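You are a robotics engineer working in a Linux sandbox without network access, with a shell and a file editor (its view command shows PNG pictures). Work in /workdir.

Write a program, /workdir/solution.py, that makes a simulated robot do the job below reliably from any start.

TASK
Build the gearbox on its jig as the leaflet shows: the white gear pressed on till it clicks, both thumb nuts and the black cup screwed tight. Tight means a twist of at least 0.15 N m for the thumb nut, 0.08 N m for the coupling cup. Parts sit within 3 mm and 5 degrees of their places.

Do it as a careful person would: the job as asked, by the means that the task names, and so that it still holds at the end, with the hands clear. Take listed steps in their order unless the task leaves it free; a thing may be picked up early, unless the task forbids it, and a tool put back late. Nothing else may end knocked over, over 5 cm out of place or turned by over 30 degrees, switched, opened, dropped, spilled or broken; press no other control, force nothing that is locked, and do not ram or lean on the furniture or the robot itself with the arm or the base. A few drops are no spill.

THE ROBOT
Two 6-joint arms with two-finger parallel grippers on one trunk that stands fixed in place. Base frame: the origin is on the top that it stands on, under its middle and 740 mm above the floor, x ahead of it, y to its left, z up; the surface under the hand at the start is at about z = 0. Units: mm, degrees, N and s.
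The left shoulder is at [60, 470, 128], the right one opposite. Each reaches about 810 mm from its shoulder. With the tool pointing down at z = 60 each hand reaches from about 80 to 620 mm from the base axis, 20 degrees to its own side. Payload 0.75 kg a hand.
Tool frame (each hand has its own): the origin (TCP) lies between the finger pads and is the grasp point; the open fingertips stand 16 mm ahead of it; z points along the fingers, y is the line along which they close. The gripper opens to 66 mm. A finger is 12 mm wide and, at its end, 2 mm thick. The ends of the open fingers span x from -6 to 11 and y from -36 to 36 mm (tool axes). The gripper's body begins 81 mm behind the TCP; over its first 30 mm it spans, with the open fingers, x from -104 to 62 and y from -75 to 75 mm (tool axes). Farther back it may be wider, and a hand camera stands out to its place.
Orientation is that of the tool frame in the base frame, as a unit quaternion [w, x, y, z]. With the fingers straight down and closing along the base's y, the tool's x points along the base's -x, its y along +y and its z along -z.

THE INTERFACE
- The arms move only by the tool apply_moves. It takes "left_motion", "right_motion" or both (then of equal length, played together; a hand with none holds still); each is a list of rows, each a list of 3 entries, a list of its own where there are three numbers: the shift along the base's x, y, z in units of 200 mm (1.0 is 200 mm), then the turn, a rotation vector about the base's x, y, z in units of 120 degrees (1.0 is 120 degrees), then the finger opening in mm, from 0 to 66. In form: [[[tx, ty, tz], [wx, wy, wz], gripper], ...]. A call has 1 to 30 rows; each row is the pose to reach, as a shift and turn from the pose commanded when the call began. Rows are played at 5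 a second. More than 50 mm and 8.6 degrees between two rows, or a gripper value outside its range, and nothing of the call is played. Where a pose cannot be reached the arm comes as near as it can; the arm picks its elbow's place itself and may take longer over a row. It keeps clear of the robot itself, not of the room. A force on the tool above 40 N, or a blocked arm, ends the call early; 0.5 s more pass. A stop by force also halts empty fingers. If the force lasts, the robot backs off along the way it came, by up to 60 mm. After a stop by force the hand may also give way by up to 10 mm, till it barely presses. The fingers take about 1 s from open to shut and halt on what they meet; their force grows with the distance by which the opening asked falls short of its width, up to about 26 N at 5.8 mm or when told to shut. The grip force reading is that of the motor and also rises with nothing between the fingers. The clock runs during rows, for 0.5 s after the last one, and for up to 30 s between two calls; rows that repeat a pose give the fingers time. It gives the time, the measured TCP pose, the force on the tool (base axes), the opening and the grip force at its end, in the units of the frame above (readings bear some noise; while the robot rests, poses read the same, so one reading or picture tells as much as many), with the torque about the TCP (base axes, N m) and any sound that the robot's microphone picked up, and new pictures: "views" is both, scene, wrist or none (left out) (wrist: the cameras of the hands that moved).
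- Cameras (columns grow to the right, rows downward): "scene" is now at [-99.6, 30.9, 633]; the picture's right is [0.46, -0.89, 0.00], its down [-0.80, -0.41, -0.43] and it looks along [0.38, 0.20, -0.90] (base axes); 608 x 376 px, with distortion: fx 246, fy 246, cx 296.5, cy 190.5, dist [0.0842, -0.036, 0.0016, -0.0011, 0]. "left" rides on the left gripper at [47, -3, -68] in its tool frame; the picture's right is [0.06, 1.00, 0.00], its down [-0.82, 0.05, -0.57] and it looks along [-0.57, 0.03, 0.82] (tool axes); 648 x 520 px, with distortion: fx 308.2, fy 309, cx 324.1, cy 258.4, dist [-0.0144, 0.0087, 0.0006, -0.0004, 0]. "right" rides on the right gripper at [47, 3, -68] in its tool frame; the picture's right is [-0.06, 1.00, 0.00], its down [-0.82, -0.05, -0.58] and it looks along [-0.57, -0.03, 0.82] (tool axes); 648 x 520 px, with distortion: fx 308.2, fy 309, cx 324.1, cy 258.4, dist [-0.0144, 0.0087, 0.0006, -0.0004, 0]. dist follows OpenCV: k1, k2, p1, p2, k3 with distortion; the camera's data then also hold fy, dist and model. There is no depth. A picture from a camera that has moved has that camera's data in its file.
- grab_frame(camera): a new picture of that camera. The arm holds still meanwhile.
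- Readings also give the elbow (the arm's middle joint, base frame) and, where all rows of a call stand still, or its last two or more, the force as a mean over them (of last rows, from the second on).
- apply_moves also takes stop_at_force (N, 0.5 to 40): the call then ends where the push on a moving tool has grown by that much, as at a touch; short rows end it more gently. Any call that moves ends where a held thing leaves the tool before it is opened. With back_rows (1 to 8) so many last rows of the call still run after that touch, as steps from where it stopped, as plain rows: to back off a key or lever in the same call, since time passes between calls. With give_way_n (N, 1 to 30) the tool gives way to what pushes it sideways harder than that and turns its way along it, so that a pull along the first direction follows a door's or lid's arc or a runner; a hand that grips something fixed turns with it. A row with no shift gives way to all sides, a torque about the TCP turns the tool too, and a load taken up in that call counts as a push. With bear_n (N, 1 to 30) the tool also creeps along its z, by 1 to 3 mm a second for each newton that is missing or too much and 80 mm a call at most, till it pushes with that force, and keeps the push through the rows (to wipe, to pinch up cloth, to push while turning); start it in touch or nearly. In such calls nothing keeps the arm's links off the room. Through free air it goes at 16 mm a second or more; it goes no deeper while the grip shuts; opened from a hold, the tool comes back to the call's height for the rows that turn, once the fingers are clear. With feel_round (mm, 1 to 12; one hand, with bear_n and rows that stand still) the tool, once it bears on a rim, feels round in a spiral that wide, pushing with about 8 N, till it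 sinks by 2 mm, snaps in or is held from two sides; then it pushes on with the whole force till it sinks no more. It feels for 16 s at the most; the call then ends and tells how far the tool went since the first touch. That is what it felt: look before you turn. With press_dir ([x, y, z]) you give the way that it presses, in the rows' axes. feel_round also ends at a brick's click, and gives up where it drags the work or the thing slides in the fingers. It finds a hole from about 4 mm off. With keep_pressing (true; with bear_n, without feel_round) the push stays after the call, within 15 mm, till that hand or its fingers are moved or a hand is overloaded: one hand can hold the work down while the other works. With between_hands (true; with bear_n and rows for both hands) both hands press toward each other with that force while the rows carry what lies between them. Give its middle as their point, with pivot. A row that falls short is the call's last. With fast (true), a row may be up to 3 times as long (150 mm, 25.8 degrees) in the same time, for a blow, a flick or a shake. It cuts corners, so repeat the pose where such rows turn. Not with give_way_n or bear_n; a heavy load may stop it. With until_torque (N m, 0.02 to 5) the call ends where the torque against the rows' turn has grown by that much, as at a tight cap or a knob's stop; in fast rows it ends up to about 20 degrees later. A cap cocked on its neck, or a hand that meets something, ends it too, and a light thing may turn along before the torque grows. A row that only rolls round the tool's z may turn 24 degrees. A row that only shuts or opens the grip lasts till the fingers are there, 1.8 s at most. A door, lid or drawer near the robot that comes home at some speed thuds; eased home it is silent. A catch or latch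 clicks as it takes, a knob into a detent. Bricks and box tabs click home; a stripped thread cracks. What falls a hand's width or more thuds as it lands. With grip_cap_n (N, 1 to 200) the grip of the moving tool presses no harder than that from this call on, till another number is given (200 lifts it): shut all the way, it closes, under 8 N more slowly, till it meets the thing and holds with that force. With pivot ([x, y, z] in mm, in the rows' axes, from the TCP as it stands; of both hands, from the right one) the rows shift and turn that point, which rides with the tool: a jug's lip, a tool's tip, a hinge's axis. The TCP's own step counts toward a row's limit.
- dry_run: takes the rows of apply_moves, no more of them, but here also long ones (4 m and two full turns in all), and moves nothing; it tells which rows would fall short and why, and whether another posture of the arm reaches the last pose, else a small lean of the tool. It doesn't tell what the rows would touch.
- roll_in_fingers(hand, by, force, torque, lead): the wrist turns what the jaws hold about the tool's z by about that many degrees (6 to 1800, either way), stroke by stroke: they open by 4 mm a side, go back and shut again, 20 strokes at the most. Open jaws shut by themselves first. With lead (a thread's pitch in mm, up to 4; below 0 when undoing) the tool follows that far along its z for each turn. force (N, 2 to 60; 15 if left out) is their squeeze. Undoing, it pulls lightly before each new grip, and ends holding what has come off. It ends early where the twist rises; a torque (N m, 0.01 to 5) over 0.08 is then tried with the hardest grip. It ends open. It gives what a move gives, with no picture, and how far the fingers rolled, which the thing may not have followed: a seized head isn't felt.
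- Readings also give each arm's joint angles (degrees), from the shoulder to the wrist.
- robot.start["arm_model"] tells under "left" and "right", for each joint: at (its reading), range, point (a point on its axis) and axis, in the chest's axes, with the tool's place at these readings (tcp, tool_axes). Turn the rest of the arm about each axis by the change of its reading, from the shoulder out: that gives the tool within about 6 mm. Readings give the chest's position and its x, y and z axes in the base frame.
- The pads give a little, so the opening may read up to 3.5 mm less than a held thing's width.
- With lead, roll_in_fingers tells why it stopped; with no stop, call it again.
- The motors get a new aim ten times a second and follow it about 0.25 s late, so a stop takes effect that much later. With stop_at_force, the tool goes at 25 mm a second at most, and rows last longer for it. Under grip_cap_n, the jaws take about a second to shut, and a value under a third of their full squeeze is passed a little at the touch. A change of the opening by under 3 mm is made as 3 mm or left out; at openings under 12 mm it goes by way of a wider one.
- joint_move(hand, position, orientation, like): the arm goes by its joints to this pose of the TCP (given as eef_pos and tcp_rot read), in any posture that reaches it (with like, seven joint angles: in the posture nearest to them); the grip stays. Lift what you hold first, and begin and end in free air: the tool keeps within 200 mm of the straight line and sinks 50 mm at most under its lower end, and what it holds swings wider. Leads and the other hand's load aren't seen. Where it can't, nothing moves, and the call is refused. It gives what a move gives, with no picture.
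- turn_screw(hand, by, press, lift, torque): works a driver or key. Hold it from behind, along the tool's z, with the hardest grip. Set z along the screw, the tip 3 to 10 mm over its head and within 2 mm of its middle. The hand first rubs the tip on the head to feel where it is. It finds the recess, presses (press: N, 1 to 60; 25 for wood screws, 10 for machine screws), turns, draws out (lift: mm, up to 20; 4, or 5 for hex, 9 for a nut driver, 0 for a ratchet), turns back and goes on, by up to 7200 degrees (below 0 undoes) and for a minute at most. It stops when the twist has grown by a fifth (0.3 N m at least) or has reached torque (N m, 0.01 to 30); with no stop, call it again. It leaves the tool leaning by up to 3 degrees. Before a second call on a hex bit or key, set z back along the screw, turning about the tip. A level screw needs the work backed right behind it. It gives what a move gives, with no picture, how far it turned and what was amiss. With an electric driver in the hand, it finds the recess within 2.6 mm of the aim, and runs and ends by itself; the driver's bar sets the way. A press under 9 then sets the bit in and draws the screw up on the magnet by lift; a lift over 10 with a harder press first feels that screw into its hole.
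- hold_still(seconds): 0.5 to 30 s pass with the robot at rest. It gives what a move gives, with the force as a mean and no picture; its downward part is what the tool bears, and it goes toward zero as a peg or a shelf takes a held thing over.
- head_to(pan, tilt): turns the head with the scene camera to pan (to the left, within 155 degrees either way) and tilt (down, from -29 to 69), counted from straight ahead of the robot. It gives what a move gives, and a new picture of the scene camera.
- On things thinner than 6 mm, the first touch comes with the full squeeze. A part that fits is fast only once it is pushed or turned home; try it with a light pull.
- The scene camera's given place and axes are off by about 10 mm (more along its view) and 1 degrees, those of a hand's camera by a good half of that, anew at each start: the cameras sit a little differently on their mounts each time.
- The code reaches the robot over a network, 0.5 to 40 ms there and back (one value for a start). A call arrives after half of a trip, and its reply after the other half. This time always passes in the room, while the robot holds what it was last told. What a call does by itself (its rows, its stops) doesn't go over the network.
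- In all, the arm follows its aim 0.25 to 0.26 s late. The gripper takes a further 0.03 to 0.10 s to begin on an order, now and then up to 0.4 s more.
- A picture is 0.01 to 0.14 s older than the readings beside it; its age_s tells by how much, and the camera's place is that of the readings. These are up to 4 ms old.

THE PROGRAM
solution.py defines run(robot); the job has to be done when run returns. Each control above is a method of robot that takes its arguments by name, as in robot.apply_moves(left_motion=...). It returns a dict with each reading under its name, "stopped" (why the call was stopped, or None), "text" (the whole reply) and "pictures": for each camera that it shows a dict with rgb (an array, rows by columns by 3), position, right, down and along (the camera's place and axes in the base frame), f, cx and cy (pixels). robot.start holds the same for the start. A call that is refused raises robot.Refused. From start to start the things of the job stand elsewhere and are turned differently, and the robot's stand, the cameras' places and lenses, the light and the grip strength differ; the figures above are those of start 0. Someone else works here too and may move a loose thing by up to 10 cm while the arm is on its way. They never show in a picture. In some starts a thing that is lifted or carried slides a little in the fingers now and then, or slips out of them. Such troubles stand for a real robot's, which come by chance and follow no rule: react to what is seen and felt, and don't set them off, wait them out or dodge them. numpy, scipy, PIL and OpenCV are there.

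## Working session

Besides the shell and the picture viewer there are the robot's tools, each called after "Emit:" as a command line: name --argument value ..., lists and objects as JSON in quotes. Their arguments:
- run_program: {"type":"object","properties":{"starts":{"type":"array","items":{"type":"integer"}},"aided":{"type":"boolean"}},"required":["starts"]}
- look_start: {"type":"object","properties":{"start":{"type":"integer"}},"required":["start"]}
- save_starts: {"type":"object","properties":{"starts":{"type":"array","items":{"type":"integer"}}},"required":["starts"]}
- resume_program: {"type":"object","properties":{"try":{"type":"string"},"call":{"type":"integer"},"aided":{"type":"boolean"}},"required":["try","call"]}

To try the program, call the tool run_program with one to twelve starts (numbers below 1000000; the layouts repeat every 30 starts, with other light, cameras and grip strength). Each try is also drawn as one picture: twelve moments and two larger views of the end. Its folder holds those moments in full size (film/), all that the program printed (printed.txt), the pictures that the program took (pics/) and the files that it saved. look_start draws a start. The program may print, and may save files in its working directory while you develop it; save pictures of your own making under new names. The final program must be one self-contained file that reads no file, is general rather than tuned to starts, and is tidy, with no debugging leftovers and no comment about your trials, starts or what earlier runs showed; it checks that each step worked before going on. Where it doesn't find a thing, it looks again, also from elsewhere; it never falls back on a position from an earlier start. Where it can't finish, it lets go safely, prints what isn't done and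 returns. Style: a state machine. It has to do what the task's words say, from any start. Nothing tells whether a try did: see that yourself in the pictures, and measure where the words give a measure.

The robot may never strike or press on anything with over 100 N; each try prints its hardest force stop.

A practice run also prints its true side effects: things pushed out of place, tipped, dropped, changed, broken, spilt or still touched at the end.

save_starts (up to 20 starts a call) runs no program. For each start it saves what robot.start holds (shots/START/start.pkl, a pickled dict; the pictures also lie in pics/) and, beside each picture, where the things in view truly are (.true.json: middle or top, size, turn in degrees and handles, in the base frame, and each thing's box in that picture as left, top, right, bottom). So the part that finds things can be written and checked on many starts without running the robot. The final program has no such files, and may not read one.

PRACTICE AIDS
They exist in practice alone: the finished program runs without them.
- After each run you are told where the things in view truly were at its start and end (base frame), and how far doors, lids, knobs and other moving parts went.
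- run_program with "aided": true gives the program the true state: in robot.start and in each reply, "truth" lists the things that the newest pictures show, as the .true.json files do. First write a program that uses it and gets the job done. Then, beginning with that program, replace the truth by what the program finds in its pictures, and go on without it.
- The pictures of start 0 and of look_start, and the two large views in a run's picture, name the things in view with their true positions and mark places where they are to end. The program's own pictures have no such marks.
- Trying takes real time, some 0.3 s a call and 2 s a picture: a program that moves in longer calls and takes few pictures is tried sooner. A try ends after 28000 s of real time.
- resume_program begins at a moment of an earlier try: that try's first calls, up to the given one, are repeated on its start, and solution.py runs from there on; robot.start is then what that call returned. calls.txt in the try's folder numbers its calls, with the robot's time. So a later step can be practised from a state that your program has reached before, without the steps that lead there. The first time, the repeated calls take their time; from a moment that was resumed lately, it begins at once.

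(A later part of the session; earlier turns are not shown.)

Emit:
run_program --starts '[61,63,64,65,66,68,69,75,76,77,78,79]' --aided true

```text
start 61: the program ran to its end; ended at 1015 s after 387 calls; force stops 0; side effects: none; picture: runs/040_start61/film.png
truly, at the start (base frame, mm): sealed bearing middle [218.0, 228.0, 4.0], turned -95.0 degrees; sealed bearing middle [474.0, 297.0, 4.0], turned 112.0 degrees; sealed bearing middle [273.0, 405.0, 4.0], turned -104.0 degrees; sealed bearing middle [183.0, 276.0, 4.0], turned 179.0 degrees; input shaft middle [410.0, 445.0, 43.0], turned -90.0 degrees; geared output shaft middle [213.0, 91.0, 29.0], turned 45.0 degrees; bearing bridge middle [184.0, -112.0, 6.0], turned -149.0 degrees; gear spacer middle [220.0, 183.0, 4.0], turned 132.0 degrees; thumb nut middle [450.0, -86.0, 7.0], turned 72.0 degrees; thumb nut middle [471.0, 206.0, 7.0], turned -124.0 degrees; drive gear middle [310.0, 48.0, 5.0], turned -159.0 degrees; coupling cup middle [425.0, 160.0, 14.0], turned 133.0 degrees; yellow-ringed slick tyre middle [425.0, -306.0, 24.0], turned -90.0 degrees; car leaflet middle [626.0, -470.0, 133.0], turned -90.0 degrees; engine cowl middle [335.0, -310.0, 18.0], turned -90.0 degrees; red-ringed slick tyre middle [425.0, -230.0, 24.0], turned -90.0 degrees
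truly, at the end (base frame, mm): sealed bearing middle [474.0, 297.0, 4.0], turned 112.0 degrees; sealed bearing middle [273.0, 405.0, 4.0], turned -104.0 degrees; input shaft middle [335.0, 242.0, 51.0], turned -171.0 degrees; geared output shaft middle [335.0, 205.0, 42.0], turned 45.0 degrees; bearing bridge middle [298.0, 55.0, 15.0], turned -122.0 degrees; gear spacer middle [220.0, 183.0, 4.0], turned 132.0 degrees; thumb nut middle [450.0, -86.0, 7.0], turned 72.0 degrees; thumb nut middle [471.0, 206.0, 7.0], turned -124.0 degrees; drive gear middle [310.0, 48.0, 5.0], turned -159.0 degrees; coupling cup middle [425.0, 160.0, 14.0], turned 133.0 degrees; engine cowl middle [335.0, -310.0, 18.0], turned -90.0 degrees; yellow-ringed slick tyre middle [425.0, -306.0, 24.0], turned -90.0 degrees; front aerofoil middle [239.0, -265.0, 8.0], turned -90.0 degrees; shim tin middle [125.0, 677.0, 9.0], turned -82.0 degrees; car leaflet middle [626.0, -470.0, 133.0], turned -90.0 degrees; spares box right back ear middle [241.0, 757.0, 2.0], turned to 0.0 degrees (shut 90.0, open 0.0)
truly, parts that move: spares box right lid wing turns from 90 (shut) to 0 (open) degrees: 0 at the start, 0 to 0 on the way, 0 at the end; spares box right back ear turns from 90 (shut) to 0 (open) degrees: 0 at the start, 0 to 0 on the way, 0 at the end; spares box right side turns from 90 (shut) to 0 (open) degrees: 0 at the start, 0 to 0 on the way, 0 at the end
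bridge: test drop
bridge: the part isn't where it was
bridge: the part isn't where it was
bridge: not found
Not done: bridge, first thumb nut, second thumb nut, upper output bearing, upper input bearing, spacer, white gear, black cup

start 63: the program ran to its end; ended at 912 s after 368 calls; force stops 0; side effects: none; picture: runs/040_start63/film.png
truly, at the start (base frame, mm): sealed bearing middle [414.0, 330.0, 4.0], turned -3.0 degrees; sealed bearing middle [198.0, 168.0, 4.0], turned 65.0 degrees; sealed bearing middle [455.0, 158.0, 4.0], turned -102.0 degrees; sealed bearing middle [235.0, 417.0, 4.0], turned -131.0 degrees; input shaft middle [410.0, 495.0, 43.0], turned -90.0 degrees; geared output shaft middle [325.0, 428.0, 29.0], turned 163.0 degrees; bearing bridge middle [361.0, 37.0, 6.0], turned -179.0 degrees; gear spacer middle [173.0, 300.0, 4.0], turned -122.0 degrees; thumb nut middle [445.0, 258.0, 7.0], turned -16.0 degrees; thumb nut middle [184.0, 85.0, 7.0], turned 152.0 degrees; drive gear middle [234.0, 312.0, 5.0], turned -71.0 degrees; coupling cup middle [520.0, -46.0, 14.0], turned 12.0 degrees; car leaflet middle [626.0, -420.0, 133.0], turned -90.0 degrees; yellow-ringed slick tyre middle [425.0, -256.0, 24.0], turned -90.0 degrees; engine cowl middle [335.0, -260.0, 18.0], turned -90.0 degrees; red-ringed slick tyre middle [425.0, -180.0, 24.0], turned -90.0 degrees
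truly, at the end (base frame, mm): sealed bearing middle [335.0, 292.0, 20.0], turned -31.0 degrees; sealed bearing middle [335.0, 255.0, 20.0], turned 78.0 degrees; sealed bearing middle [455.0, 158.0, 4.0], turned -102.0 degrees; sealed bearing middle [235.0, 417.0, 4.0], turned -131.0 degrees; input shaft middle [335.0, 292.0, 51.0], turned 171.0 degrees; geared output shaft middle [335.0, 255.0, 42.0], turned 119.0 degrees; bearing bridge middle [409.0, 267.0, 13.0], turned -70.0 degrees; gear spacer middle [173.0, 300.0, 4.0], turned -122.0 degrees; thumb nut middle [443.0, 257.0, 8.0], turned -18.0 degrees; thumb nut middle [184.0, 85.0, 7.0], turned 152.0 degrees; drive gear middle [234.0, 312.0, 5.0], turned -71.0 degrees; coupling cup middle [520.0, -46.0, 14.0], turned 12.0 degrees; engine cowl middle [335.0, -260.0, 18.0], turned -90.0 degrees; yellow-ringed slick tyre middle [425.0, -256.0, 24.0], turned -90.0 degrees; car leaflet middle [626.0, -420.0, 133.0], turned -90.0 degrees; shim tin middle [125.0, 727.0, 9.0], turned -82.0 degrees
truly, parts that move: spares box right lid wing turns from 90 (shut) to 0 (open) degrees: 0 at the start, 0 to 0 on the way, 0 at the end; spares box right back ear turns from 90 (shut) to 0 (open) degrees: 0 at the start, 0 to 0 on the way, 0 at the end
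lower output bearing: test drop
lower input bearing: test drop
input shaft: test drop
bridge: test drop
bridge: not found
Not done: bridge, first thumb nut, second thumb nut, upper output bearing, upper input bearing, spacer, white gear, black cup

start 64: the program ran to its end; ended at 1135 s after 319 calls; force stops 0; side effects: none; picture: runs/040_start64/film.png
truly, at the start (base frame, mm): sealed bearing middle [241.0, 107.0, 4.0], turned 170.0 degrees; sealed bearing middle [260.0, 342.0, 4.0], turned -130.0 degrees; sealed bearing middle [486.0, 361.0, 4.0], turned -84.0 degrees; sealed bearing middle [428.0, 199.0, 4.0], turned 6.0 degrees; input shaft middle [410.0, 445.0, 43.0], turned -90.0 degrees; geared output shaft middle [120.0, 256.0, 29.0], turned -123.0 degrees; bearing bridge middle [455.0, -80.0, 6.0], turned 168.0 degrees; gear spacer middle [471.0, 154.0, 4.0], turned -17.0 degrees; thumb nut middle [459.0, 252.0, 7.0], turned 104.0 degrees; thumb nut middle [396.0, 11.0, 7.0], turned -68.0 degrees; drive gear middle [372.0, 80.0, 5.0], turned -52.0 degrees; coupling cup middle [295.0, -26.0, 14.0], turned 46.0 degrees; left side pod middle [321.0, -225.0, 12.0], turned -90.0 degrees; red-ringed slick tyre middle [425.0, -230.0, 24.0], turned -90.0 degrees; front aerofoil middle [239.0, -265.0, 8.0], turned -90.0 degrees; engine cowl middle [336.0, -310.0, 18.0], turned -90.0 degrees
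truly, at the end (base frame, mm): sealed bearing middle [335.0, 204.0, 20.0], turned 175.0 degrees; sealed bearing middle [271.0, 278.0, 4.0], turned -146.0 degrees; sealed bearing middle [486.0, 361.0, 4.0], turned -84.0 degrees; sealed bearing middle [335.0, 242.0, 20.0], turned -25.0 degrees; input shaft middle [406.0, 273.0, 8.0], turned 72.0 degrees; geared output shaft middle [335.0, 204.0, 42.0], turned -123.0 degrees; bearing bridge middle [455.0, -80.0, 6.0], turned 168.0 degrees; gear spacer middle [471.0, 154.0, 4.0], turned -17.0 degrees; thumb nut middle [459.0, 252.0, 7.0], turned 104.0 degrees; thumb nut middle [396.0, 11.0, 7.0], turned -68.0 degrees; drive gear middle [372.0, 80.0, 5.0], turned -52.0 degrees; coupling cup middle [295.0, -26.0, 14.0], turned 46.0 degrees; engine cowl middle [336.0, -310.0, 18.0], turned -90.0 degrees; yellow-ringed slick tyre middle [425.0, -306.0, 24.0], turned -90.0 degrees; car leaflet middle [626.0, -470.0, 133.0], turned -90.0 degrees; shim tin middle [125.0, 677.0, 9.0], turned -82.0 degrees
truly, parts that move: spares box right lid wing turns from 90 (shut) to 0 (open) degrees: 0 at the start, 0 to 0 on the way, 0 at the end; spares box right back ear turns from 90 (shut) to 0 (open) degrees: 0 at the start, 0 to 0 on the way, 0 at the end; spares box right side turns from 90 (shut) to 0 (open) degrees: 0 at the start, 0 to 0 on the way, 0 at the end
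lower input bearing: test drop
input shaft: test drop
input shaft: the part isn't at its seat
input shaft: the part isn't where it was
input shaft: no hand gets at the part
input shaft: the part isn't where it was
input shaft: no hand gets at the part
input shaft: the part isn't where it was
input shaft: no hand gets at the part
input shaft: the part isn't where it was
input shaft: the part isn't where it was
input shaft: no hand gets at the part
input shaft: the part isn't where it was
input shaft: no hand gets at the part
Not done: input shaft, bridge, first thumb nut, second thumb nut, upper output bearing, upper input bearing, spacer, white gear, black cup

start 65: the program ran to its end; ended at 2005 s after 996 calls; force stops 0; side effects: none; picture: runs/040_start65/film.png
truly, at the start (base frame, mm): sealed bearing middle [426.0, 210.0, 4.0], turned 134.0 degrees; sealed bearing middle [158.0, 325.0, 4.0], turned -57.0 degrees; sealed bearing middle [238.0, 66.0, 4.0], turned -15.0 degrees; sealed bearing middle [241.0, 332.0, 4.0], turned 179.0 degrees; input shaft middle [410.0, 445.0, 43.0], turned -90.0 degrees; geared output shaft middle [454.0, 324.0, 26.0], turned -177.0 degrees; bearing bridge middle [364.0, 61.0, 6.0], turned 165.0 degrees; gear spacer middle [353.0, 349.0, 4.0], turned -49.0 degrees; thumb nut middle [201.0, 213.0, 7.0], turned -168.0 degrees; thumb nut middle [139.0, 265.0, 7.0], turned -23.0 degrees; drive gear middle [133.0, 81.0, 5.0], turned 144.0 degrees; coupling cup middle [256.0, 23.0, 14.0], turned 97.0 degrees; yellow-ringed slick tyre middle [425.0, -306.0, 24.0], turned -90.0 degrees; car leaflet middle [626.0, -470.0, 133.0], turned -90.0 degrees; engine cowl middle [335.0, -310.0, 18.0], turned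 -90.0 degrees; red-ringed slick tyre middle [425.0, -230.0, 24.0], turned -90.0 degrees
truly, at the end (base frame, mm): sealed bearing middle [335.0, 242.0, 58.0], turned -106.0 degrees; sealed bearing middle [335.0, 242.0, 20.0], turned -52.0 degrees; sealed bearing middle [335.0, 205.0, 20.0], turned 4.0 degrees; sealed bearing middle [335.0, 205.0, 58.0], turned 147.0 degrees; geared output shaft middle [335.0, 205.0, 42.0], turned -51.0 degrees; bearing bridge middle [335.0, 221.0, 52.0], turned -90.0 degrees; thumb nut middle [335.0, 282.0, 60.0], turned 158.0 degrees; thumb nut middle [335.0, 160.0, 60.0], turned -52.0 degrees; drive gear middle [335.0, 242.0, 75.0], turned 179.0 degrees; coupling cup middle [195.0, 6.0, 14.0], turned -106.0 degrees; engine cowl middle [335.0, -310.0, 18.0], turned -90.0 degrees; yellow-ringed slick tyre middle [425.0, -306.0, 24.0], turned -90.0 degrees; shim tin middle [125.0, 677.0, 9.0], turned -82.0 degrees; car leaflet middle [626.0, -470.0, 133.0], turned -90.0 degrees; front aerofoil middle [239.0, -265.0, 8.0], turned -90.0 degrees; spares box right back ear middle [241.0, 757.0, 2.0], turned to 0.0 degrees (shut 90.0, open 0.0)
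truly, parts that move: spares box right lid wing turns from 90 (shut) to 0 (open) degrees: 0 at the start, 0 to 0 on the way, 0 at the end; spares box right back ear turns from 90 (shut) to 0 (open) degrees: 0 at the start, 0 to 0 on the way, 0 at the end; spares box right side turns from 90 (shut) to 0 (open) degrees: 0 at the start, 0 to 0 on the way, 0 at the end
input shaft: test drop
bridge: stopped in row 10 (left hand): the held thing left the tool; the commanded pose is now the measured one
upper output bearing: test drop
upper input bearing: test drop
black cup: test drop
black cup: the fingers don't get down beside the part
black cup: the fingers don't get down beside the part
Not done: black cup

start 66: the program ran to its end; ended at 895 s after 374 calls; force stops 0; side effects: none; picture: runs/040_start66/film.png
truly, at the start (base frame, mm): sealed bearing middle [257.0, 164.0, 4.0], turned 86.0 degrees; sealed bearing middle [205.0, 355.0, 4.0], turned 109.0 degrees; sealed bearing middle [283.0, 360.0, 4.0], turned -75.0 degrees; sealed bearing middle [93.0, 275.0, 4.0], turned 152.0 degrees; input shaft middle [410.0, 445.0, 43.0], turned -90.0 degrees; geared output shaft middle [464.0, 360.0, 29.0], turned -8.0 degrees; bearing bridge middle [421.0, 46.0, 6.0], turned 24.0 degrees; gear spacer middle [291.0, 1.0, 4.0], turned 29.0 degrees; thumb nut middle [452.0, 207.0, 7.0], turned -36.0 degrees; thumb nut middle [431.0, -113.0, 7.0], turned 169.0 degrees; drive gear middle [209.0, 242.0, 5.0], turned -45.0 degrees; coupling cup middle [196.0, 118.0, 14.0], turned 105.0 degrees; yellow-ringed slick tyre middle [425.0, -306.0, 24.0], turned -90.0 degrees; car leaflet middle [626.0, -470.0, 133.0], turned -90.0 degrees; engine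 cowl middle [335.0, -310.0, 18.0], turned -90.0 degrees; red-ringed slick tyre middle [425.0, -230.0, 24.0], turned -90.0 degrees
truly, at the end (base frame, mm): sealed bearing middle [335.0, 204.0, 20.0], turned 96.0 degrees; sealed bearing middle [335.0, 242.0, 20.0], turned 122.0 degrees; sealed bearing middle [283.0, 360.0, 4.0], turned -75.0 degrees; sealed bearing middle [93.0, 275.0, 4.0], turned 152.0 degrees; input shaft middle [335.0, 242.0, 51.0], turned -178.0 degrees; geared output shaft middle [335.0, 204.0, 42.0], turned -36.0 degrees; bearing bridge middle [382.0, 165.0, 42.0], turned -43.0 degrees; gear spacer middle [291.0, 1.0, 4.0], turned 29.0 degrees; thumb nut middle [452.0, 207.0, 7.0], turned -36.0 degrees; thumb nut middle [431.0, -113.0, 7.0], turned 169.0 degrees; drive gear middle [209.0, 242.0, 5.0], turned -45.0 degrees; coupling cup middle [196.0, 118.0, 14.0], turned 105.0 degrees; engine cowl middle [335.0, -310.0, 18.0], turned -90.0 degrees; yellow-ringed slick tyre middle [425.0, -306.0, 24.0], turned -90.0 degrees; car leaflet middle [626.0, -470.0, 133.0], turned -90.0 degrees; front aerofoil middle [239.0, -265.0, 8.0], turned -90.0 degrees
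truly, parts that move: spares box right lid wing turns from 90 (shut) to 0 (open) degrees: 0 at the start, 0 to 0 on the way, 0 at the end; spares box right back ear turns from 90 (shut) to 0 (open) degrees: 0 at the start, 0 to 0 on the way, 0 at the end; spares box right side turns from 90 (shut) to 0 (open) degrees: 0 at the start, 0 to 0 on the way, 0 at the end
lower input bearing: test drop
output shaft: test drop
bridge: test drop
bridge: not found
Not done: bridge, first thumb nut, second thumb nut, upper output bearing, upper input bearing, spacer, white gear, black cup

start 68: the program ran to its end; ended at 1612 s after 908 calls; force stops 0; side effects: none; picture: runs/040_start68/film.png
truly, at the start (base frame, mm): sealed bearing middle [461.0, 497.0, 4.0], turned -35.0 degrees; sealed bearing middle [295.0, 376.0, 4.0], turned -166.0 degrees; sealed bearing middle [395.0, 81.0, 4.0], turned -27.0 degrees; sealed bearing middle [382.0, 527.0, 4.0], turned -28.0 degrees; input shaft middle [410.0, 445.0, 43.0], turned -90.0 degrees; geared output shaft middle [475.0, 517.0, 29.0], turned 173.0 degrees; bearing bridge middle [461.0, 160.0, 6.0], turned 85.0 degrees; gear spacer middle [257.0, 143.0, 4.0], turned -50.0 degrees; thumb nut middle [209.0, 113.0, 7.0], turned -164.0 degrees; thumb nut middle [288.0, -105.0, 7.0], turned -83.0 degrees; drive gear middle [291.0, 15.0, 5.0], turned -176.0 degrees; coupling cup middle [174.0, 214.0, 14.0], turned 12.0 degrees; yellow-ringed slick tyre middle [425.0, -306.0, 24.0], turned -90.0 degrees; car leaflet middle [626.0, -470.0, 133.0], turned -90.0 degrees; engine cowl middle [335.0, -310.0, 18.0], turned -90.0 degrees; red-ringed slick tyre middle [425.0, -230.0, 24.0], turned -90.0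 degrees
truly, at the end (base frame, mm): sealed bearing middle [335.0, 205.0, 58.0], turned -95.0 degrees; sealed bearing middle [335.0, 242.0, 58.0], turned -175.0 degrees; sealed bearing middle [335.0, 242.0, 20.0], turned -22.0 degrees; sealed bearing middle [335.0, 205.0, 20.0], turned -80.0 degrees; geared output shaft middle [335.0, 205.0, 42.0], turned 60.0 degrees; bearing bridge middle [335.0, 221.0, 52.0], turned -90.0 degrees; thumb nut middle [335.0, 282.0, 60.0], turned -97.0 degrees; thumb nut middle [335.0, 160.0, 60.0], turned -146.0 degrees; drive gear middle [335.0, 242.0, 75.0], turned -179.0 degrees; coupling cup middle [335.0, 242.0, 94.0], turned 2.0 degrees; engine cowl middle [335.0, -310.0, 18.0], turned -90.0 degrees; yellow-ringed slick tyre middle [425.0, -306.0, 24.0], turned -90.0 degrees; shim tin middle [125.0, 677.0, 9.0], turned -82.0 degrees; car leaflet middle [626.0, -470.0, 133.0], turned -90.0 degrees; spares box right back ear middle [241.0, 757.0, 2.0], turned to 0.0 degrees (shut 90.0, open 0.0); spares box right lid wing middle [332.0, 767.0, 2.0], turned to 0.0 degrees (shut 90.0, open 0.0)
truly, parts that move: spares box right lid wing turns from 90 (shut) to 0 (open) degrees: 0 at the start, 0 to 0 on the way, 0 at the end; spares box right back ear turns from 90 (shut) to 0 (open) degrees: 0 at the start, 0 to 0 on the way, 0 at the end; spares box right side turns from 90 (shut) to 0 (open) degrees: 0 at the start, 0 to 0 on the way, 0 at the end
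output shaft: test drop
The gearbox is built.

start 69: the program ran to its end; ended at 1979 s after 1039 calls; force stops 0; side effects: none; picture: runs/040_start69/film.png
truly, at the start (base frame, mm): sealed bearing middle [256.0, 160.0, 4.0], turned -155.0 degrees; sealed bearing middle [233.0, 225.0, 4.0], turned -109.0 degrees; sealed bearing middle [309.0, 382.0, 4.0], turned 167.0 degrees; sealed bearing middle [411.0, 67.0, 4.0], turned 46.0 degrees; input shaft middle [410.0, 395.0, 43.0], turned -90.0 degrees; geared output shaft middle [449.0, 239.0, 29.0], turned 82.0 degrees; bearing bridge middle [183.0, -175.0, 6.0], turned -88.0 degrees; gear spacer middle [181.0, 204.0, 4.0], turned -166.0 degrees; thumb nut middle [326.0, -123.0, 7.0], turned 153.0 degrees; thumb nut middle [162.0, 128.0, 7.0], turned -135.0 degrees; drive gear middle [431.0, -90.0, 5.0], turned 74.0 degrees; coupling cup middle [297.0, -193.0, 14.0], turned 72.0 degrees; gearbox leaflet middle [619.0, 170.0, 133.0], turned -90.0 degrees; left side pod middle [321.0, -275.0, 12.0], turned -90.0 degrees; red-ringed slick tyre middle [425.0, -280.0, 24.0], turned -90.0 degrees; front aerofoil middle [239.0, -315.0, 8.0], turned -90.0 degrees
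truly, at the end (base frame, mm): sealed bearing middle [335.0, 155.0, 20.0], turned -162.0 degrees; sealed bearing middle [335.0, 192.0, 20.0], turned -98.0 degrees; sealed bearing middle [335.0, 192.0, 58.0], turned 152.0 degrees; sealed bearing middle [335.0, 154.0, 58.0], turned 49.0 degrees; geared output shaft middle [335.0, 154.0, 42.0], turned 16.0 degrees; bearing bridge middle [335.0, 171.0, 52.0], turned -90.0 degrees; thumb nut middle [335.0, 110.0, 60.0], turned -53.0 degrees; thumb nut middle [335.0, 232.0, 60.0], turned -149.0 degrees; drive gear middle [335.0, 192.0, 75.0], turned 110.0 degrees; coupling cup middle [335.0, 192.0, 94.0], turned 83.0 degrees; engine cowl middle [335.0, -360.0, 18.0], turned -90.0 degrees; yellow-ringed slick tyre middle [425.0, -356.0, 24.0], turned -90.0 degrees; spares box right back ear middle [241.0, 707.0, 2.0], turned to 0.0 degrees (shut 90.0, open 0.0); spares box right lid wing middle [332.0, 717.0, 2.0], turned to 0.0 degrees (shut 90.0, open 0.0); red-ringed slick tyre middle [425.0, -280.0, 24.0], turned -90.0 degrees; shim tin middle [125.0, 627.0, 9.0], turned -82.0 degrees
truly, parts that move: spares box right lid wing turns from 90 (shut) to 0 (open) degrees: 0 at the start, 0 to 0 on the way, 0 at the end; spares box right back ear turns from 90 (shut) to 0 (open) degrees: 0 at the start, 0 to 0 on the way, 0 at the end; spares box right side turns from 90 (shut) to 0 (open) degrees: 0 at the start, 0 to 0 on the way, 0 at the end; spares box lid turns from 90 (shut) to 0 (open) degrees: 0 at the start, 0 to 0 on the way, 0 at the end
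lower input bearing: test drop
output shaft: test drop
output shaft: the shaft has swung in the fingers
input shaft: test drop
bridge: test drop
white gear: test drop
black cup: test drop
The gearbox is built.

start 75: the program ran to its end; ended at 1694 s after 641 calls; force stops 0; side effects: none; picture: runs/040_start75/film.png
truly, at the start (base frame, mm): sealed bearing middle [341.0, 486.0, 4.0], turned 118.0 degrees; sealed bearing middle [227.0, 137.0, 4.0], turned 15.0 degrees; sealed bearing middle [473.0, 307.0, 4.0], turned -20.0 degrees; sealed bearing middle [265.0, 237.0, 4.0], turned 108.0 degrees; input shaft middle [410.0, 445.0, 43.0], turned -90.0 degrees; geared output shaft middle [352.0, 366.0, 26.0], turned 35.0 degrees; bearing bridge middle [355.0, -74.0, 6.0], turned -126.0 degrees; gear spacer middle [521.0, -45.0, 4.0], turned 130.0 degrees; thumb nut middle [127.0, 154.0, 7.0], turned -73.0 degrees; thumb nut middle [179.0, 289.0, 7.0], turned -159.0 degrees; drive gear middle [220.0, 39.0, 5.0], turned 162.0 degrees; coupling cup middle [366.0, 70.0, 14.0], turned 4.0 degrees; yellow-ringed slick tyre middle [425.0, -306.0, 24.0], turned -90.0 degrees; car leaflet middle [626.0, -470.0, 133.0], turned -90.0 degrees; engine cowl middle [335.0, -310.0, 18.0], turned -90.0 degrees; red-ringed slick tyre middle [425.0, -230.0, 24.0], turned -90.0 degrees
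truly, at the end (base frame, mm): sealed bearing middle [335.0, 204.0, 20.0], turned 65.0 degrees; sealed bearing middle [335.0, 242.0, 20.0], turned 22.0 degrees; sealed bearing middle [473.0, 307.0, 4.0], turned -20.0 degrees; sealed bearing middle [259.0, 229.0, 4.0], turned 106.0 degrees; input shaft middle [335.0, 242.0, 51.0], turned 107.0 degrees; geared output shaft middle [335.0, 204.0, 42.0], turned 121.0 degrees; bearing bridge middle [441.0, 144.0, 6.0], turned -73.0 degrees; gear spacer middle [521.0, -45.0, 4.0], turned 130.0 degrees; thumb nut middle [127.0, 154.0, 7.0], turned -73.0 degrees; thumb nut middle [179.0, 289.0, 7.0], turned -159.0 degrees; drive gear middle [220.0, 39.0, 5.0], turned 162.0 degrees; coupling cup middle [366.0, 70.0, 14.0], turned 4.0 degrees; engine cowl middle [335.0, -310.0, 18.0], turned -90.0 degrees; yellow-ringed slick tyre middle [425.0, -306.0, 24.0], turned -90.0 degrees; car leaflet middle [626.0, -470.0, 133.0], turned -90.0 degrees; shim tin middle [125.0, 677.0, 9.0], turned -82.0 degrees
truly, parts that move: spares box right lid wing turns from 90 (shut) to 0 (open) degrees: 0 at the start, 0 to 0 on the way, 0 at the end; spares box right back ear turns from 90 (shut) to 0 (open) degrees: 0 at the start, 0 to 0 on the way, 0 at the end; spares box right side turns from 90 (shut) to 0 (open) degrees: 0 at the start, 0 to 0 on the way, 0 at the end
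output shaft: test drop
output shaft: the fingers don't get down beside the part
output shaft: the fingers don't get down beside the part
output shaft: row 1 steps farther than a row can; nothing moved
output shaft: row 1 steps farther than a row can; nothing moved
input shaft: test drop
input shaft: the part isn't at its seat
input shaft: the fingers don't get down beside the part
input shaft: row 1 steps farther than a row can; nothing moved
input shaft: the fingers don't get down beside the part
input shaft: no hand gets at the part
input shaft: row 1 steps farther than a row can; nothing moved
bridge: test drop
bridge: the part isn't where it was
bridge: not found
Not done: bridge, first thumb nut, second thumb nut, upper output bearing, upper input bearing, spacer, white gear, black cup

start 76: the program ran to its end; ended at 1809 s after 936 calls; force stops 0; side effects: none; picture: runs/040_start76/film.png
truly, at the start (base frame, mm): sealed bearing middle [480.0, 441.0, 4.0], turned 57.0 degrees; sealed bearing middle [48.0, 302.0, 4.0], turned 72.0 degrees; sealed bearing middle [422.0, 313.0, 4.0], turned 59.0 degrees; sealed bearing middle [178.0, 197.0, 4.0], turned -10.0 degrees; input shaft middle [410.0, 445.0, 43.0], turned -90.0 degrees; geared output shaft middle [257.0, 277.0, 29.0], turned -86.0 degrees; bearing bridge middle [432.0, -107.0, 6.0], turned 87.0 degrees; gear spacer middle [163.0, -17.0, 4.0], turned -74.0 degrees; thumb nut middle [431.0, 42.0, 7.0], turned -148.0 degrees; thumb nut middle [235.0, 178.0, 7.0], turned 6.0 degrees; drive gear middle [220.0, 43.0, 5.0], turned -85.0 degrees; coupling cup middle [499.0, -88.0, 14.0], turned 106.0 degrees; yellow-ringed slick tyre middle [425.0, -306.0, 24.0], turned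 -90.0 degrees; car leaflet middle [626.0, -470.0, 133.0], turned -90.0 degrees; engine cowl middle [335.0, -310.0, 18.0], turned -90.0 degrees; red-ringed slick tyre middle [425.0, -230.0, 24.0], turned -90.0 degrees
truly, at the end (base frame, mm): sealed bearing middle [335.0, 242.0, 58.0], turned -76.0 degrees; sealed bearing middle [335.0, 242.0, 20.0], turned 106.0 degrees; sealed bearing middle [335.0, 205.0, 58.0], turned 59.0 degrees; sealed bearing middle [335.0, 205.0, 20.0], turned 1.0 degrees; geared output shaft middle [335.0, 205.0, 42.0], turned -114.0 degrees; bearing bridge middle [335.0, 221.0, 52.0], turned -90.0 degrees; thumb nut middle [335.0, 282.0, 60.0], turned 167.0 degrees; thumb nut middle [335.0, 160.0, 60.0], turned 153.0 degrees; drive gear middle [335.0, 243.0, 75.0], turned -76.0 degrees; coupling cup middle [335.0, 243.0, 94.0], turned 128.0 degrees; engine cowl middle [335.0, -310.0, 18.0], turned -90.0 degrees; yellow-ringed slick tyre middle [425.0, -306.0, 24.0], turned -90.0 degrees; shim tin middle [125.0, 677.0, 9.0], turned -82.0 degrees; car leaflet middle [626.0, -470.0, 133.0], turned -90.0 degrees; spares box right back ear middle [241.0, 757.0, 2.0], turned to 0.0 degrees (shut 90.0, open 0.0); spares box right lid wing middle [332.0, 767.0, 2.0], turned to 0.0 degrees (shut 90.0, open 0.0)
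truly, parts that move: spares box right lid wing turns from 90 (shut) to 0 (open) degrees: 0 at the start, 0 to 0 on the way, 0 at the end; spares box right back ear turns from 90 (shut) to 0 (open) degrees: 0 at the start, 0 to 0 on the way, 0 at the end; spares box right side turns from 90 (shut) to 0 (open) degrees: 0 at the start, 0 to 0 on the way, 0 at the end
input shaft: test drop
bridge: test drop
first thumb nut: test drop
second thumb nut: the fingers stand at 12.6 mm
The gearbox is built.

start 77: the program ran to its end; ended at 1879 s after 917 calls; force stops 0; side effects: none; picture: runs/040_start77/film.png
truly, at the start (base frame, mm): sealed bearing middle [232.0, 206.0, 4.0], turned 123.0 degrees; sealed bearing middle [153.0, 307.0, 4.0], turned 36.0 degrees; sealed bearing middle [224.0, 509.0, 4.0], turned 49.0 degrees; sealed bearing middle [152.0, 254.0, 4.0], turned 162.0 degrees; input shaft middle [410.0, 445.0, 43.0], turned -90.0 degrees; geared output shaft middle [441.0, 121.0, 29.0], turned -17.0 degrees; bearing bridge middle [354.0, -34.0, 6.0], turned 125.0 degrees; gear spacer middle [153.0, 179.0, 4.0], turned 78.0 degrees; thumb nut middle [207.0, 272.0, 7.0], turned -73.0 degrees; thumb nut middle [431.0, 299.0, 7.0], turned 78.0 degrees; drive gear middle [219.0, 41.0, 5.0], turned -126.0 degrees; coupling cup middle [364.0, 68.0, 14.0], turned 35.0 degrees; yellow-ringed slick tyre middle [425.0, -306.0, 24.0], turned -90.0 degrees; car leaflet middle [626.0, -470.0, 133.0], turned -90.0 degrees; engine cowl middle [335.0, -310.0, 18.0], turned -90.0 degrees; red-ringed slick tyre middle [425.0, -230.0, 24.0], turned -90.0 degrees
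truly, at the end (base frame, mm): sealed bearing middle [335.0, 205.0, 58.0], turned 157.0 degrees; sealed bearing middle [335.0, 242.0, 58.0], turned 16.0 degrees; input shaft middle [335.0, 242.0, 51.0], turned -150.0 degrees; geared output shaft middle [335.0, 205.0, 42.0], turned -47.0 degrees; bearing bridge middle [335.0, 221.0, 52.0], turned -90.0 degrees; gear spacer middle [335.0, 242.0, 66.0], turned 87.0 degrees; thumb nut middle [335.0, 282.0, 60.0], turned -120.0 degrees; thumb nut middle [335.0, 160.0, 60.0], turned 4.0 degrees; drive gear middle [335.0, 242.0, 75.0], turned 60.0 degrees; coupling cup middle [364.0, 68.0, 14.0], turned 35.0 degrees; engine cowl middle [335.0, -310.0, 18.0], turned -90.0 degrees; yellow-ringed slick tyre middle [425.0, -306.0, 24.0], turned -90.0 degrees; shim tin middle [125.0, 677.0, 9.0], turned -82.0 degrees; front aerofoil middle [239.0, -265.0, 8.0], turned -90.0 degrees; spares box right back ear middle [241.0, 757.0, 2.0], turned to 0.0 degrees (shut 90.0, open 0.0); spares box right lid wing middle [332.0, 767.0, 2.0], turned to 0.0 degrees (shut 90.0, open 0.0)
truly, parts that move: spares box right lid wing turns from 90 (shut) to 0 (open) degrees: 0 at the start, 0 to 0 on the way, 0 at the end; spares box right back ear turns from 90 (shut) to 0 (open) degrees: 0 at the start, 0 to 0 on the way, 0 at the end; spares box right side turns from 90 (shut) to 0 (open) degrees: 0 at the start, 0 to 0 on the way, 0 at the end
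lower output bearing: test drop
input shaft: test drop
upper output bearing: test drop
upper output bearing: 13.5 mm high, 0.4 mm aside, 29 degrees askew
upper input bearing: test drop
white gear: test drop
white gear: 0.1 mm high, 0.3 mm aside, 0 degrees askew
white gear: -0.0 mm high, 0.1 mm aside, 0 degrees askew
white gear: 0.1 mm high, 0.7 mm aside, 0 degrees askew
white gear: 0.0 mm high, 0.7 mm aside, 0 degrees askew
Not done: white gear, black cup

start 78: the program ran to its end; ended at 2031 s after 987 calls; force stops 0; side effects: none; picture: runs/040_start78/film.png
truly, at the start (base frame, mm): sealed bearing middle [446.0, 309.0, 4.0], turned 6.0 degrees; sealed bearing middle [255.0, 342.0, 4.0], turned 75.0 degrees; sealed bearing middle [181.0, 369.0, 4.0], turned 87.0 degrees; sealed bearing middle [206.0, 468.0, 4.0], turned -120.0 degrees; input shaft middle [410.0, 445.0, 43.0], turned -90.0 degrees; geared output shaft middle [453.0, 62.0, 29.0], turned 122.0 degrees; bearing bridge middle [211.0, 158.0, 6.0], turned 134.0 degrees; gear spacer middle [361.0, -86.0, 4.0], turned 151.0 degrees; thumb nut middle [418.0, -46.0, 7.0], turned -40.0 degrees; thumb nut middle [146.0, -17.0, 7.0], turned 103.0 degrees; drive gear middle [250.0, -48.0, 5.0], turned 142.0 degrees; coupling cup middle [308.0, 29.0, 14.0], turned 28.0 degrees; yellow-ringed slick tyre middle [425.0, -306.0, 24.0], turned -90.0 degrees; car leaflet middle [626.0, -470.0, 133.0], turned -90.0 degrees; engine cowl middle [335.0, -310.0, 18.0], turned -90.0 degrees; red-ringed slick tyre middle [425.0, -230.0, 24.0], turned -90.0 degrees
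truly, at the end (base frame, mm): sealed bearing middle [335.0, 242.0, 58.0], turned 0.0 degrees; sealed bearing middle [335.0, 242.0, 20.0], turned 47.0 degrees; sealed bearing middle [335.0, 204.0, 58.0], turned 55.0 degrees; sealed bearing middle [335.0, 204.0, 20.0], turned -163.0 degrees; geared output shaft middle [335.0, 204.0, 42.0], turned 54.0 degrees; bearing bridge middle [335.0, 221.0, 52.0], turned -90.0 degrees; thumb nut middle [335.0, 160.0, 60.0], turned -40.0 degrees; thumb nut middle [335.0, 282.0, 60.0], turned 63.0 degrees; drive gear middle [335.0, 242.0, 75.0], turned 147.0 degrees; coupling cup middle [335.0, 242.0, 94.0], turned 22.0 degrees; engine cowl middle [335.0, -310.0, 18.0], turned -90.0 degrees; yellow-ringed slick tyre middle [425.0, -306.0, 24.0], turned -90.0 degrees; shim tin middle [125.0, 677.0, 9.0], turned -82.0 degrees; car leaflet middle [626.0, -470.0, 133.0], turned -90.0 degrees; front aerofoil middle [239.0, -265.0, 8.0], turned -90.0 degrees; spares box right back ear middle [241.0, 757.0, 2.0], turned to 0.0 degrees (shut 90.0, open 0.0)
truly, parts that move: spares box right lid wing turns from 90 (shut) to 0 (open) degrees: 0 at the start, 0 to 0 on the way, 0 at the end; spares box right back ear turns from 90 (shut) to 0 (open) degrees: 0 at the start, 0 to 0 on the way, 0 at the end; spares box right side turns from 90 (shut) to 0 (open) degrees: 0 at the start, 0 to 0 on the way, 0 at the end
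lower output bearing: the jig isn't seen clearly
input shaft: test drop
input shaft: the part isn't at its seat
input shaft: the part isn't where it was
first thumb nut: stopped in row 8 (left hand): the held thing left the tool; the commanded pose is now the measured one
white gear: test drop
The gearbox is built.

start 79: the program ran to its end; ended at 982 s after 379 calls; force stops 0; side effects: none; picture: runs/040_start79/film.png
truly, at the start (base frame, mm): sealed bearing middle [360.0, 485.0, 4.0], turned -54.0 degrees; sealed bearing middle [206.0, 199.0, 4.0], turned 16.0 degrees; sealed bearing middle [437.0, 208.0, 4.0], turned -176.0 degrees; sealed bearing middle [236.0, 466.0, 4.0], turned 33.0 degrees; input shaft middle [410.0, 445.0, 43.0], turned -90.0 degrees; geared output shaft middle [285.0, 210.0, 29.0], turned -17.0 degrees; bearing bridge middle [338.0, -53.0, 6.0], turned 136.0 degrees; gear spacer middle [490.0, 107.0, 4.0], turned 135.0 degrees; thumb nut middle [275.0, 407.0, 7.0], turned -63.0 degrees; thumb nut middle [432.0, 61.0, 7.0], turned -86.0 degrees; drive gear middle [81.0, 121.0, 5.0], turned 131.0 degrees; coupling cup middle [224.0, -66.0, 14.0], turned -123.0 degrees; yellow-ringed slick tyre middle [425.0, -306.0, 24.0], turned -90.0 degrees; car leaflet middle [626.0, -470.0, 133.0], turned -90.0 degrees; engine cowl middle [335.0, -310.0, 18.0], turned -90.0 degrees; red-ringed slick tyre middle [425.0, -230.0, 24.0], turned -90.0 degrees
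truly, at the end (base frame, mm): sealed bearing middle [360.0, 485.0, 4.0], turned -54.0 degrees; sealed bearing middle [335.0, 205.0, 20.0], turned 33.0 degrees; sealed bearing middle [448.0, 207.0, 4.0], turned 140.0 degrees; sealed bearing middle [335.0, 242.0, 20.0], turned -26.0 degrees; input shaft middle [335.0, 242.0, 51.0], turned -48.0 degrees; geared output shaft middle [335.0, 205.0, 42.0], turned -33.0 degrees; bearing bridge middle [489.0, 224.0, 6.0], turned -76.0 degrees; gear spacer middle [490.0, 107.0, 4.0], turned 135.0 degrees; thumb nut middle [275.0, 407.0, 7.0], turned -63.0 degrees; thumb nut middle [432.0, 61.0, 7.0], turned -86.0 degrees; drive gear middle [81.0, 121.0, 5.0], turned 131.0 degrees; coupling cup middle [224.0, -66.0, 14.0], turned -123.0 degrees; engine cowl middle [335.0, -310.0, 18.0], turned -90.0 degrees; yellow-ringed slick tyre middle [425.0, -306.0, 24.0], turned -90.0 degrees; car leaflet middle [626.0, -470.0, 133.0], turned -90.0 degrees; shim tin middle [125.0, 677.0, 9.0], turned -82.0 degrees
truly, parts that move: spares box right lid wing turns from 90 (shut) to 0 (open) degrees: 0 at the start, 0 to 0 on the way, 0 at the end; spares box right back ear turns from 90 (shut) to 0 (open) degrees: 0 at the start, 0 to 0 on the way, 0 at the end; spares box right side turns from 90 (shut) to 0 (open) degrees: 0 at the start, 0 to 0 on the way, 0 at the end
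lower output bearing: test drop
lower output bearing: 2.8 mm high, 3.8 mm aside, 13 degrees askew
input shaft: test drop
input shaft: the part isn't at its seat
bridge: test drop
bridge: not found
Not done: bridge, first thumb nut, second thumb nut, upper output bearing, upper input bearing, spacer, white gear, black cup
```

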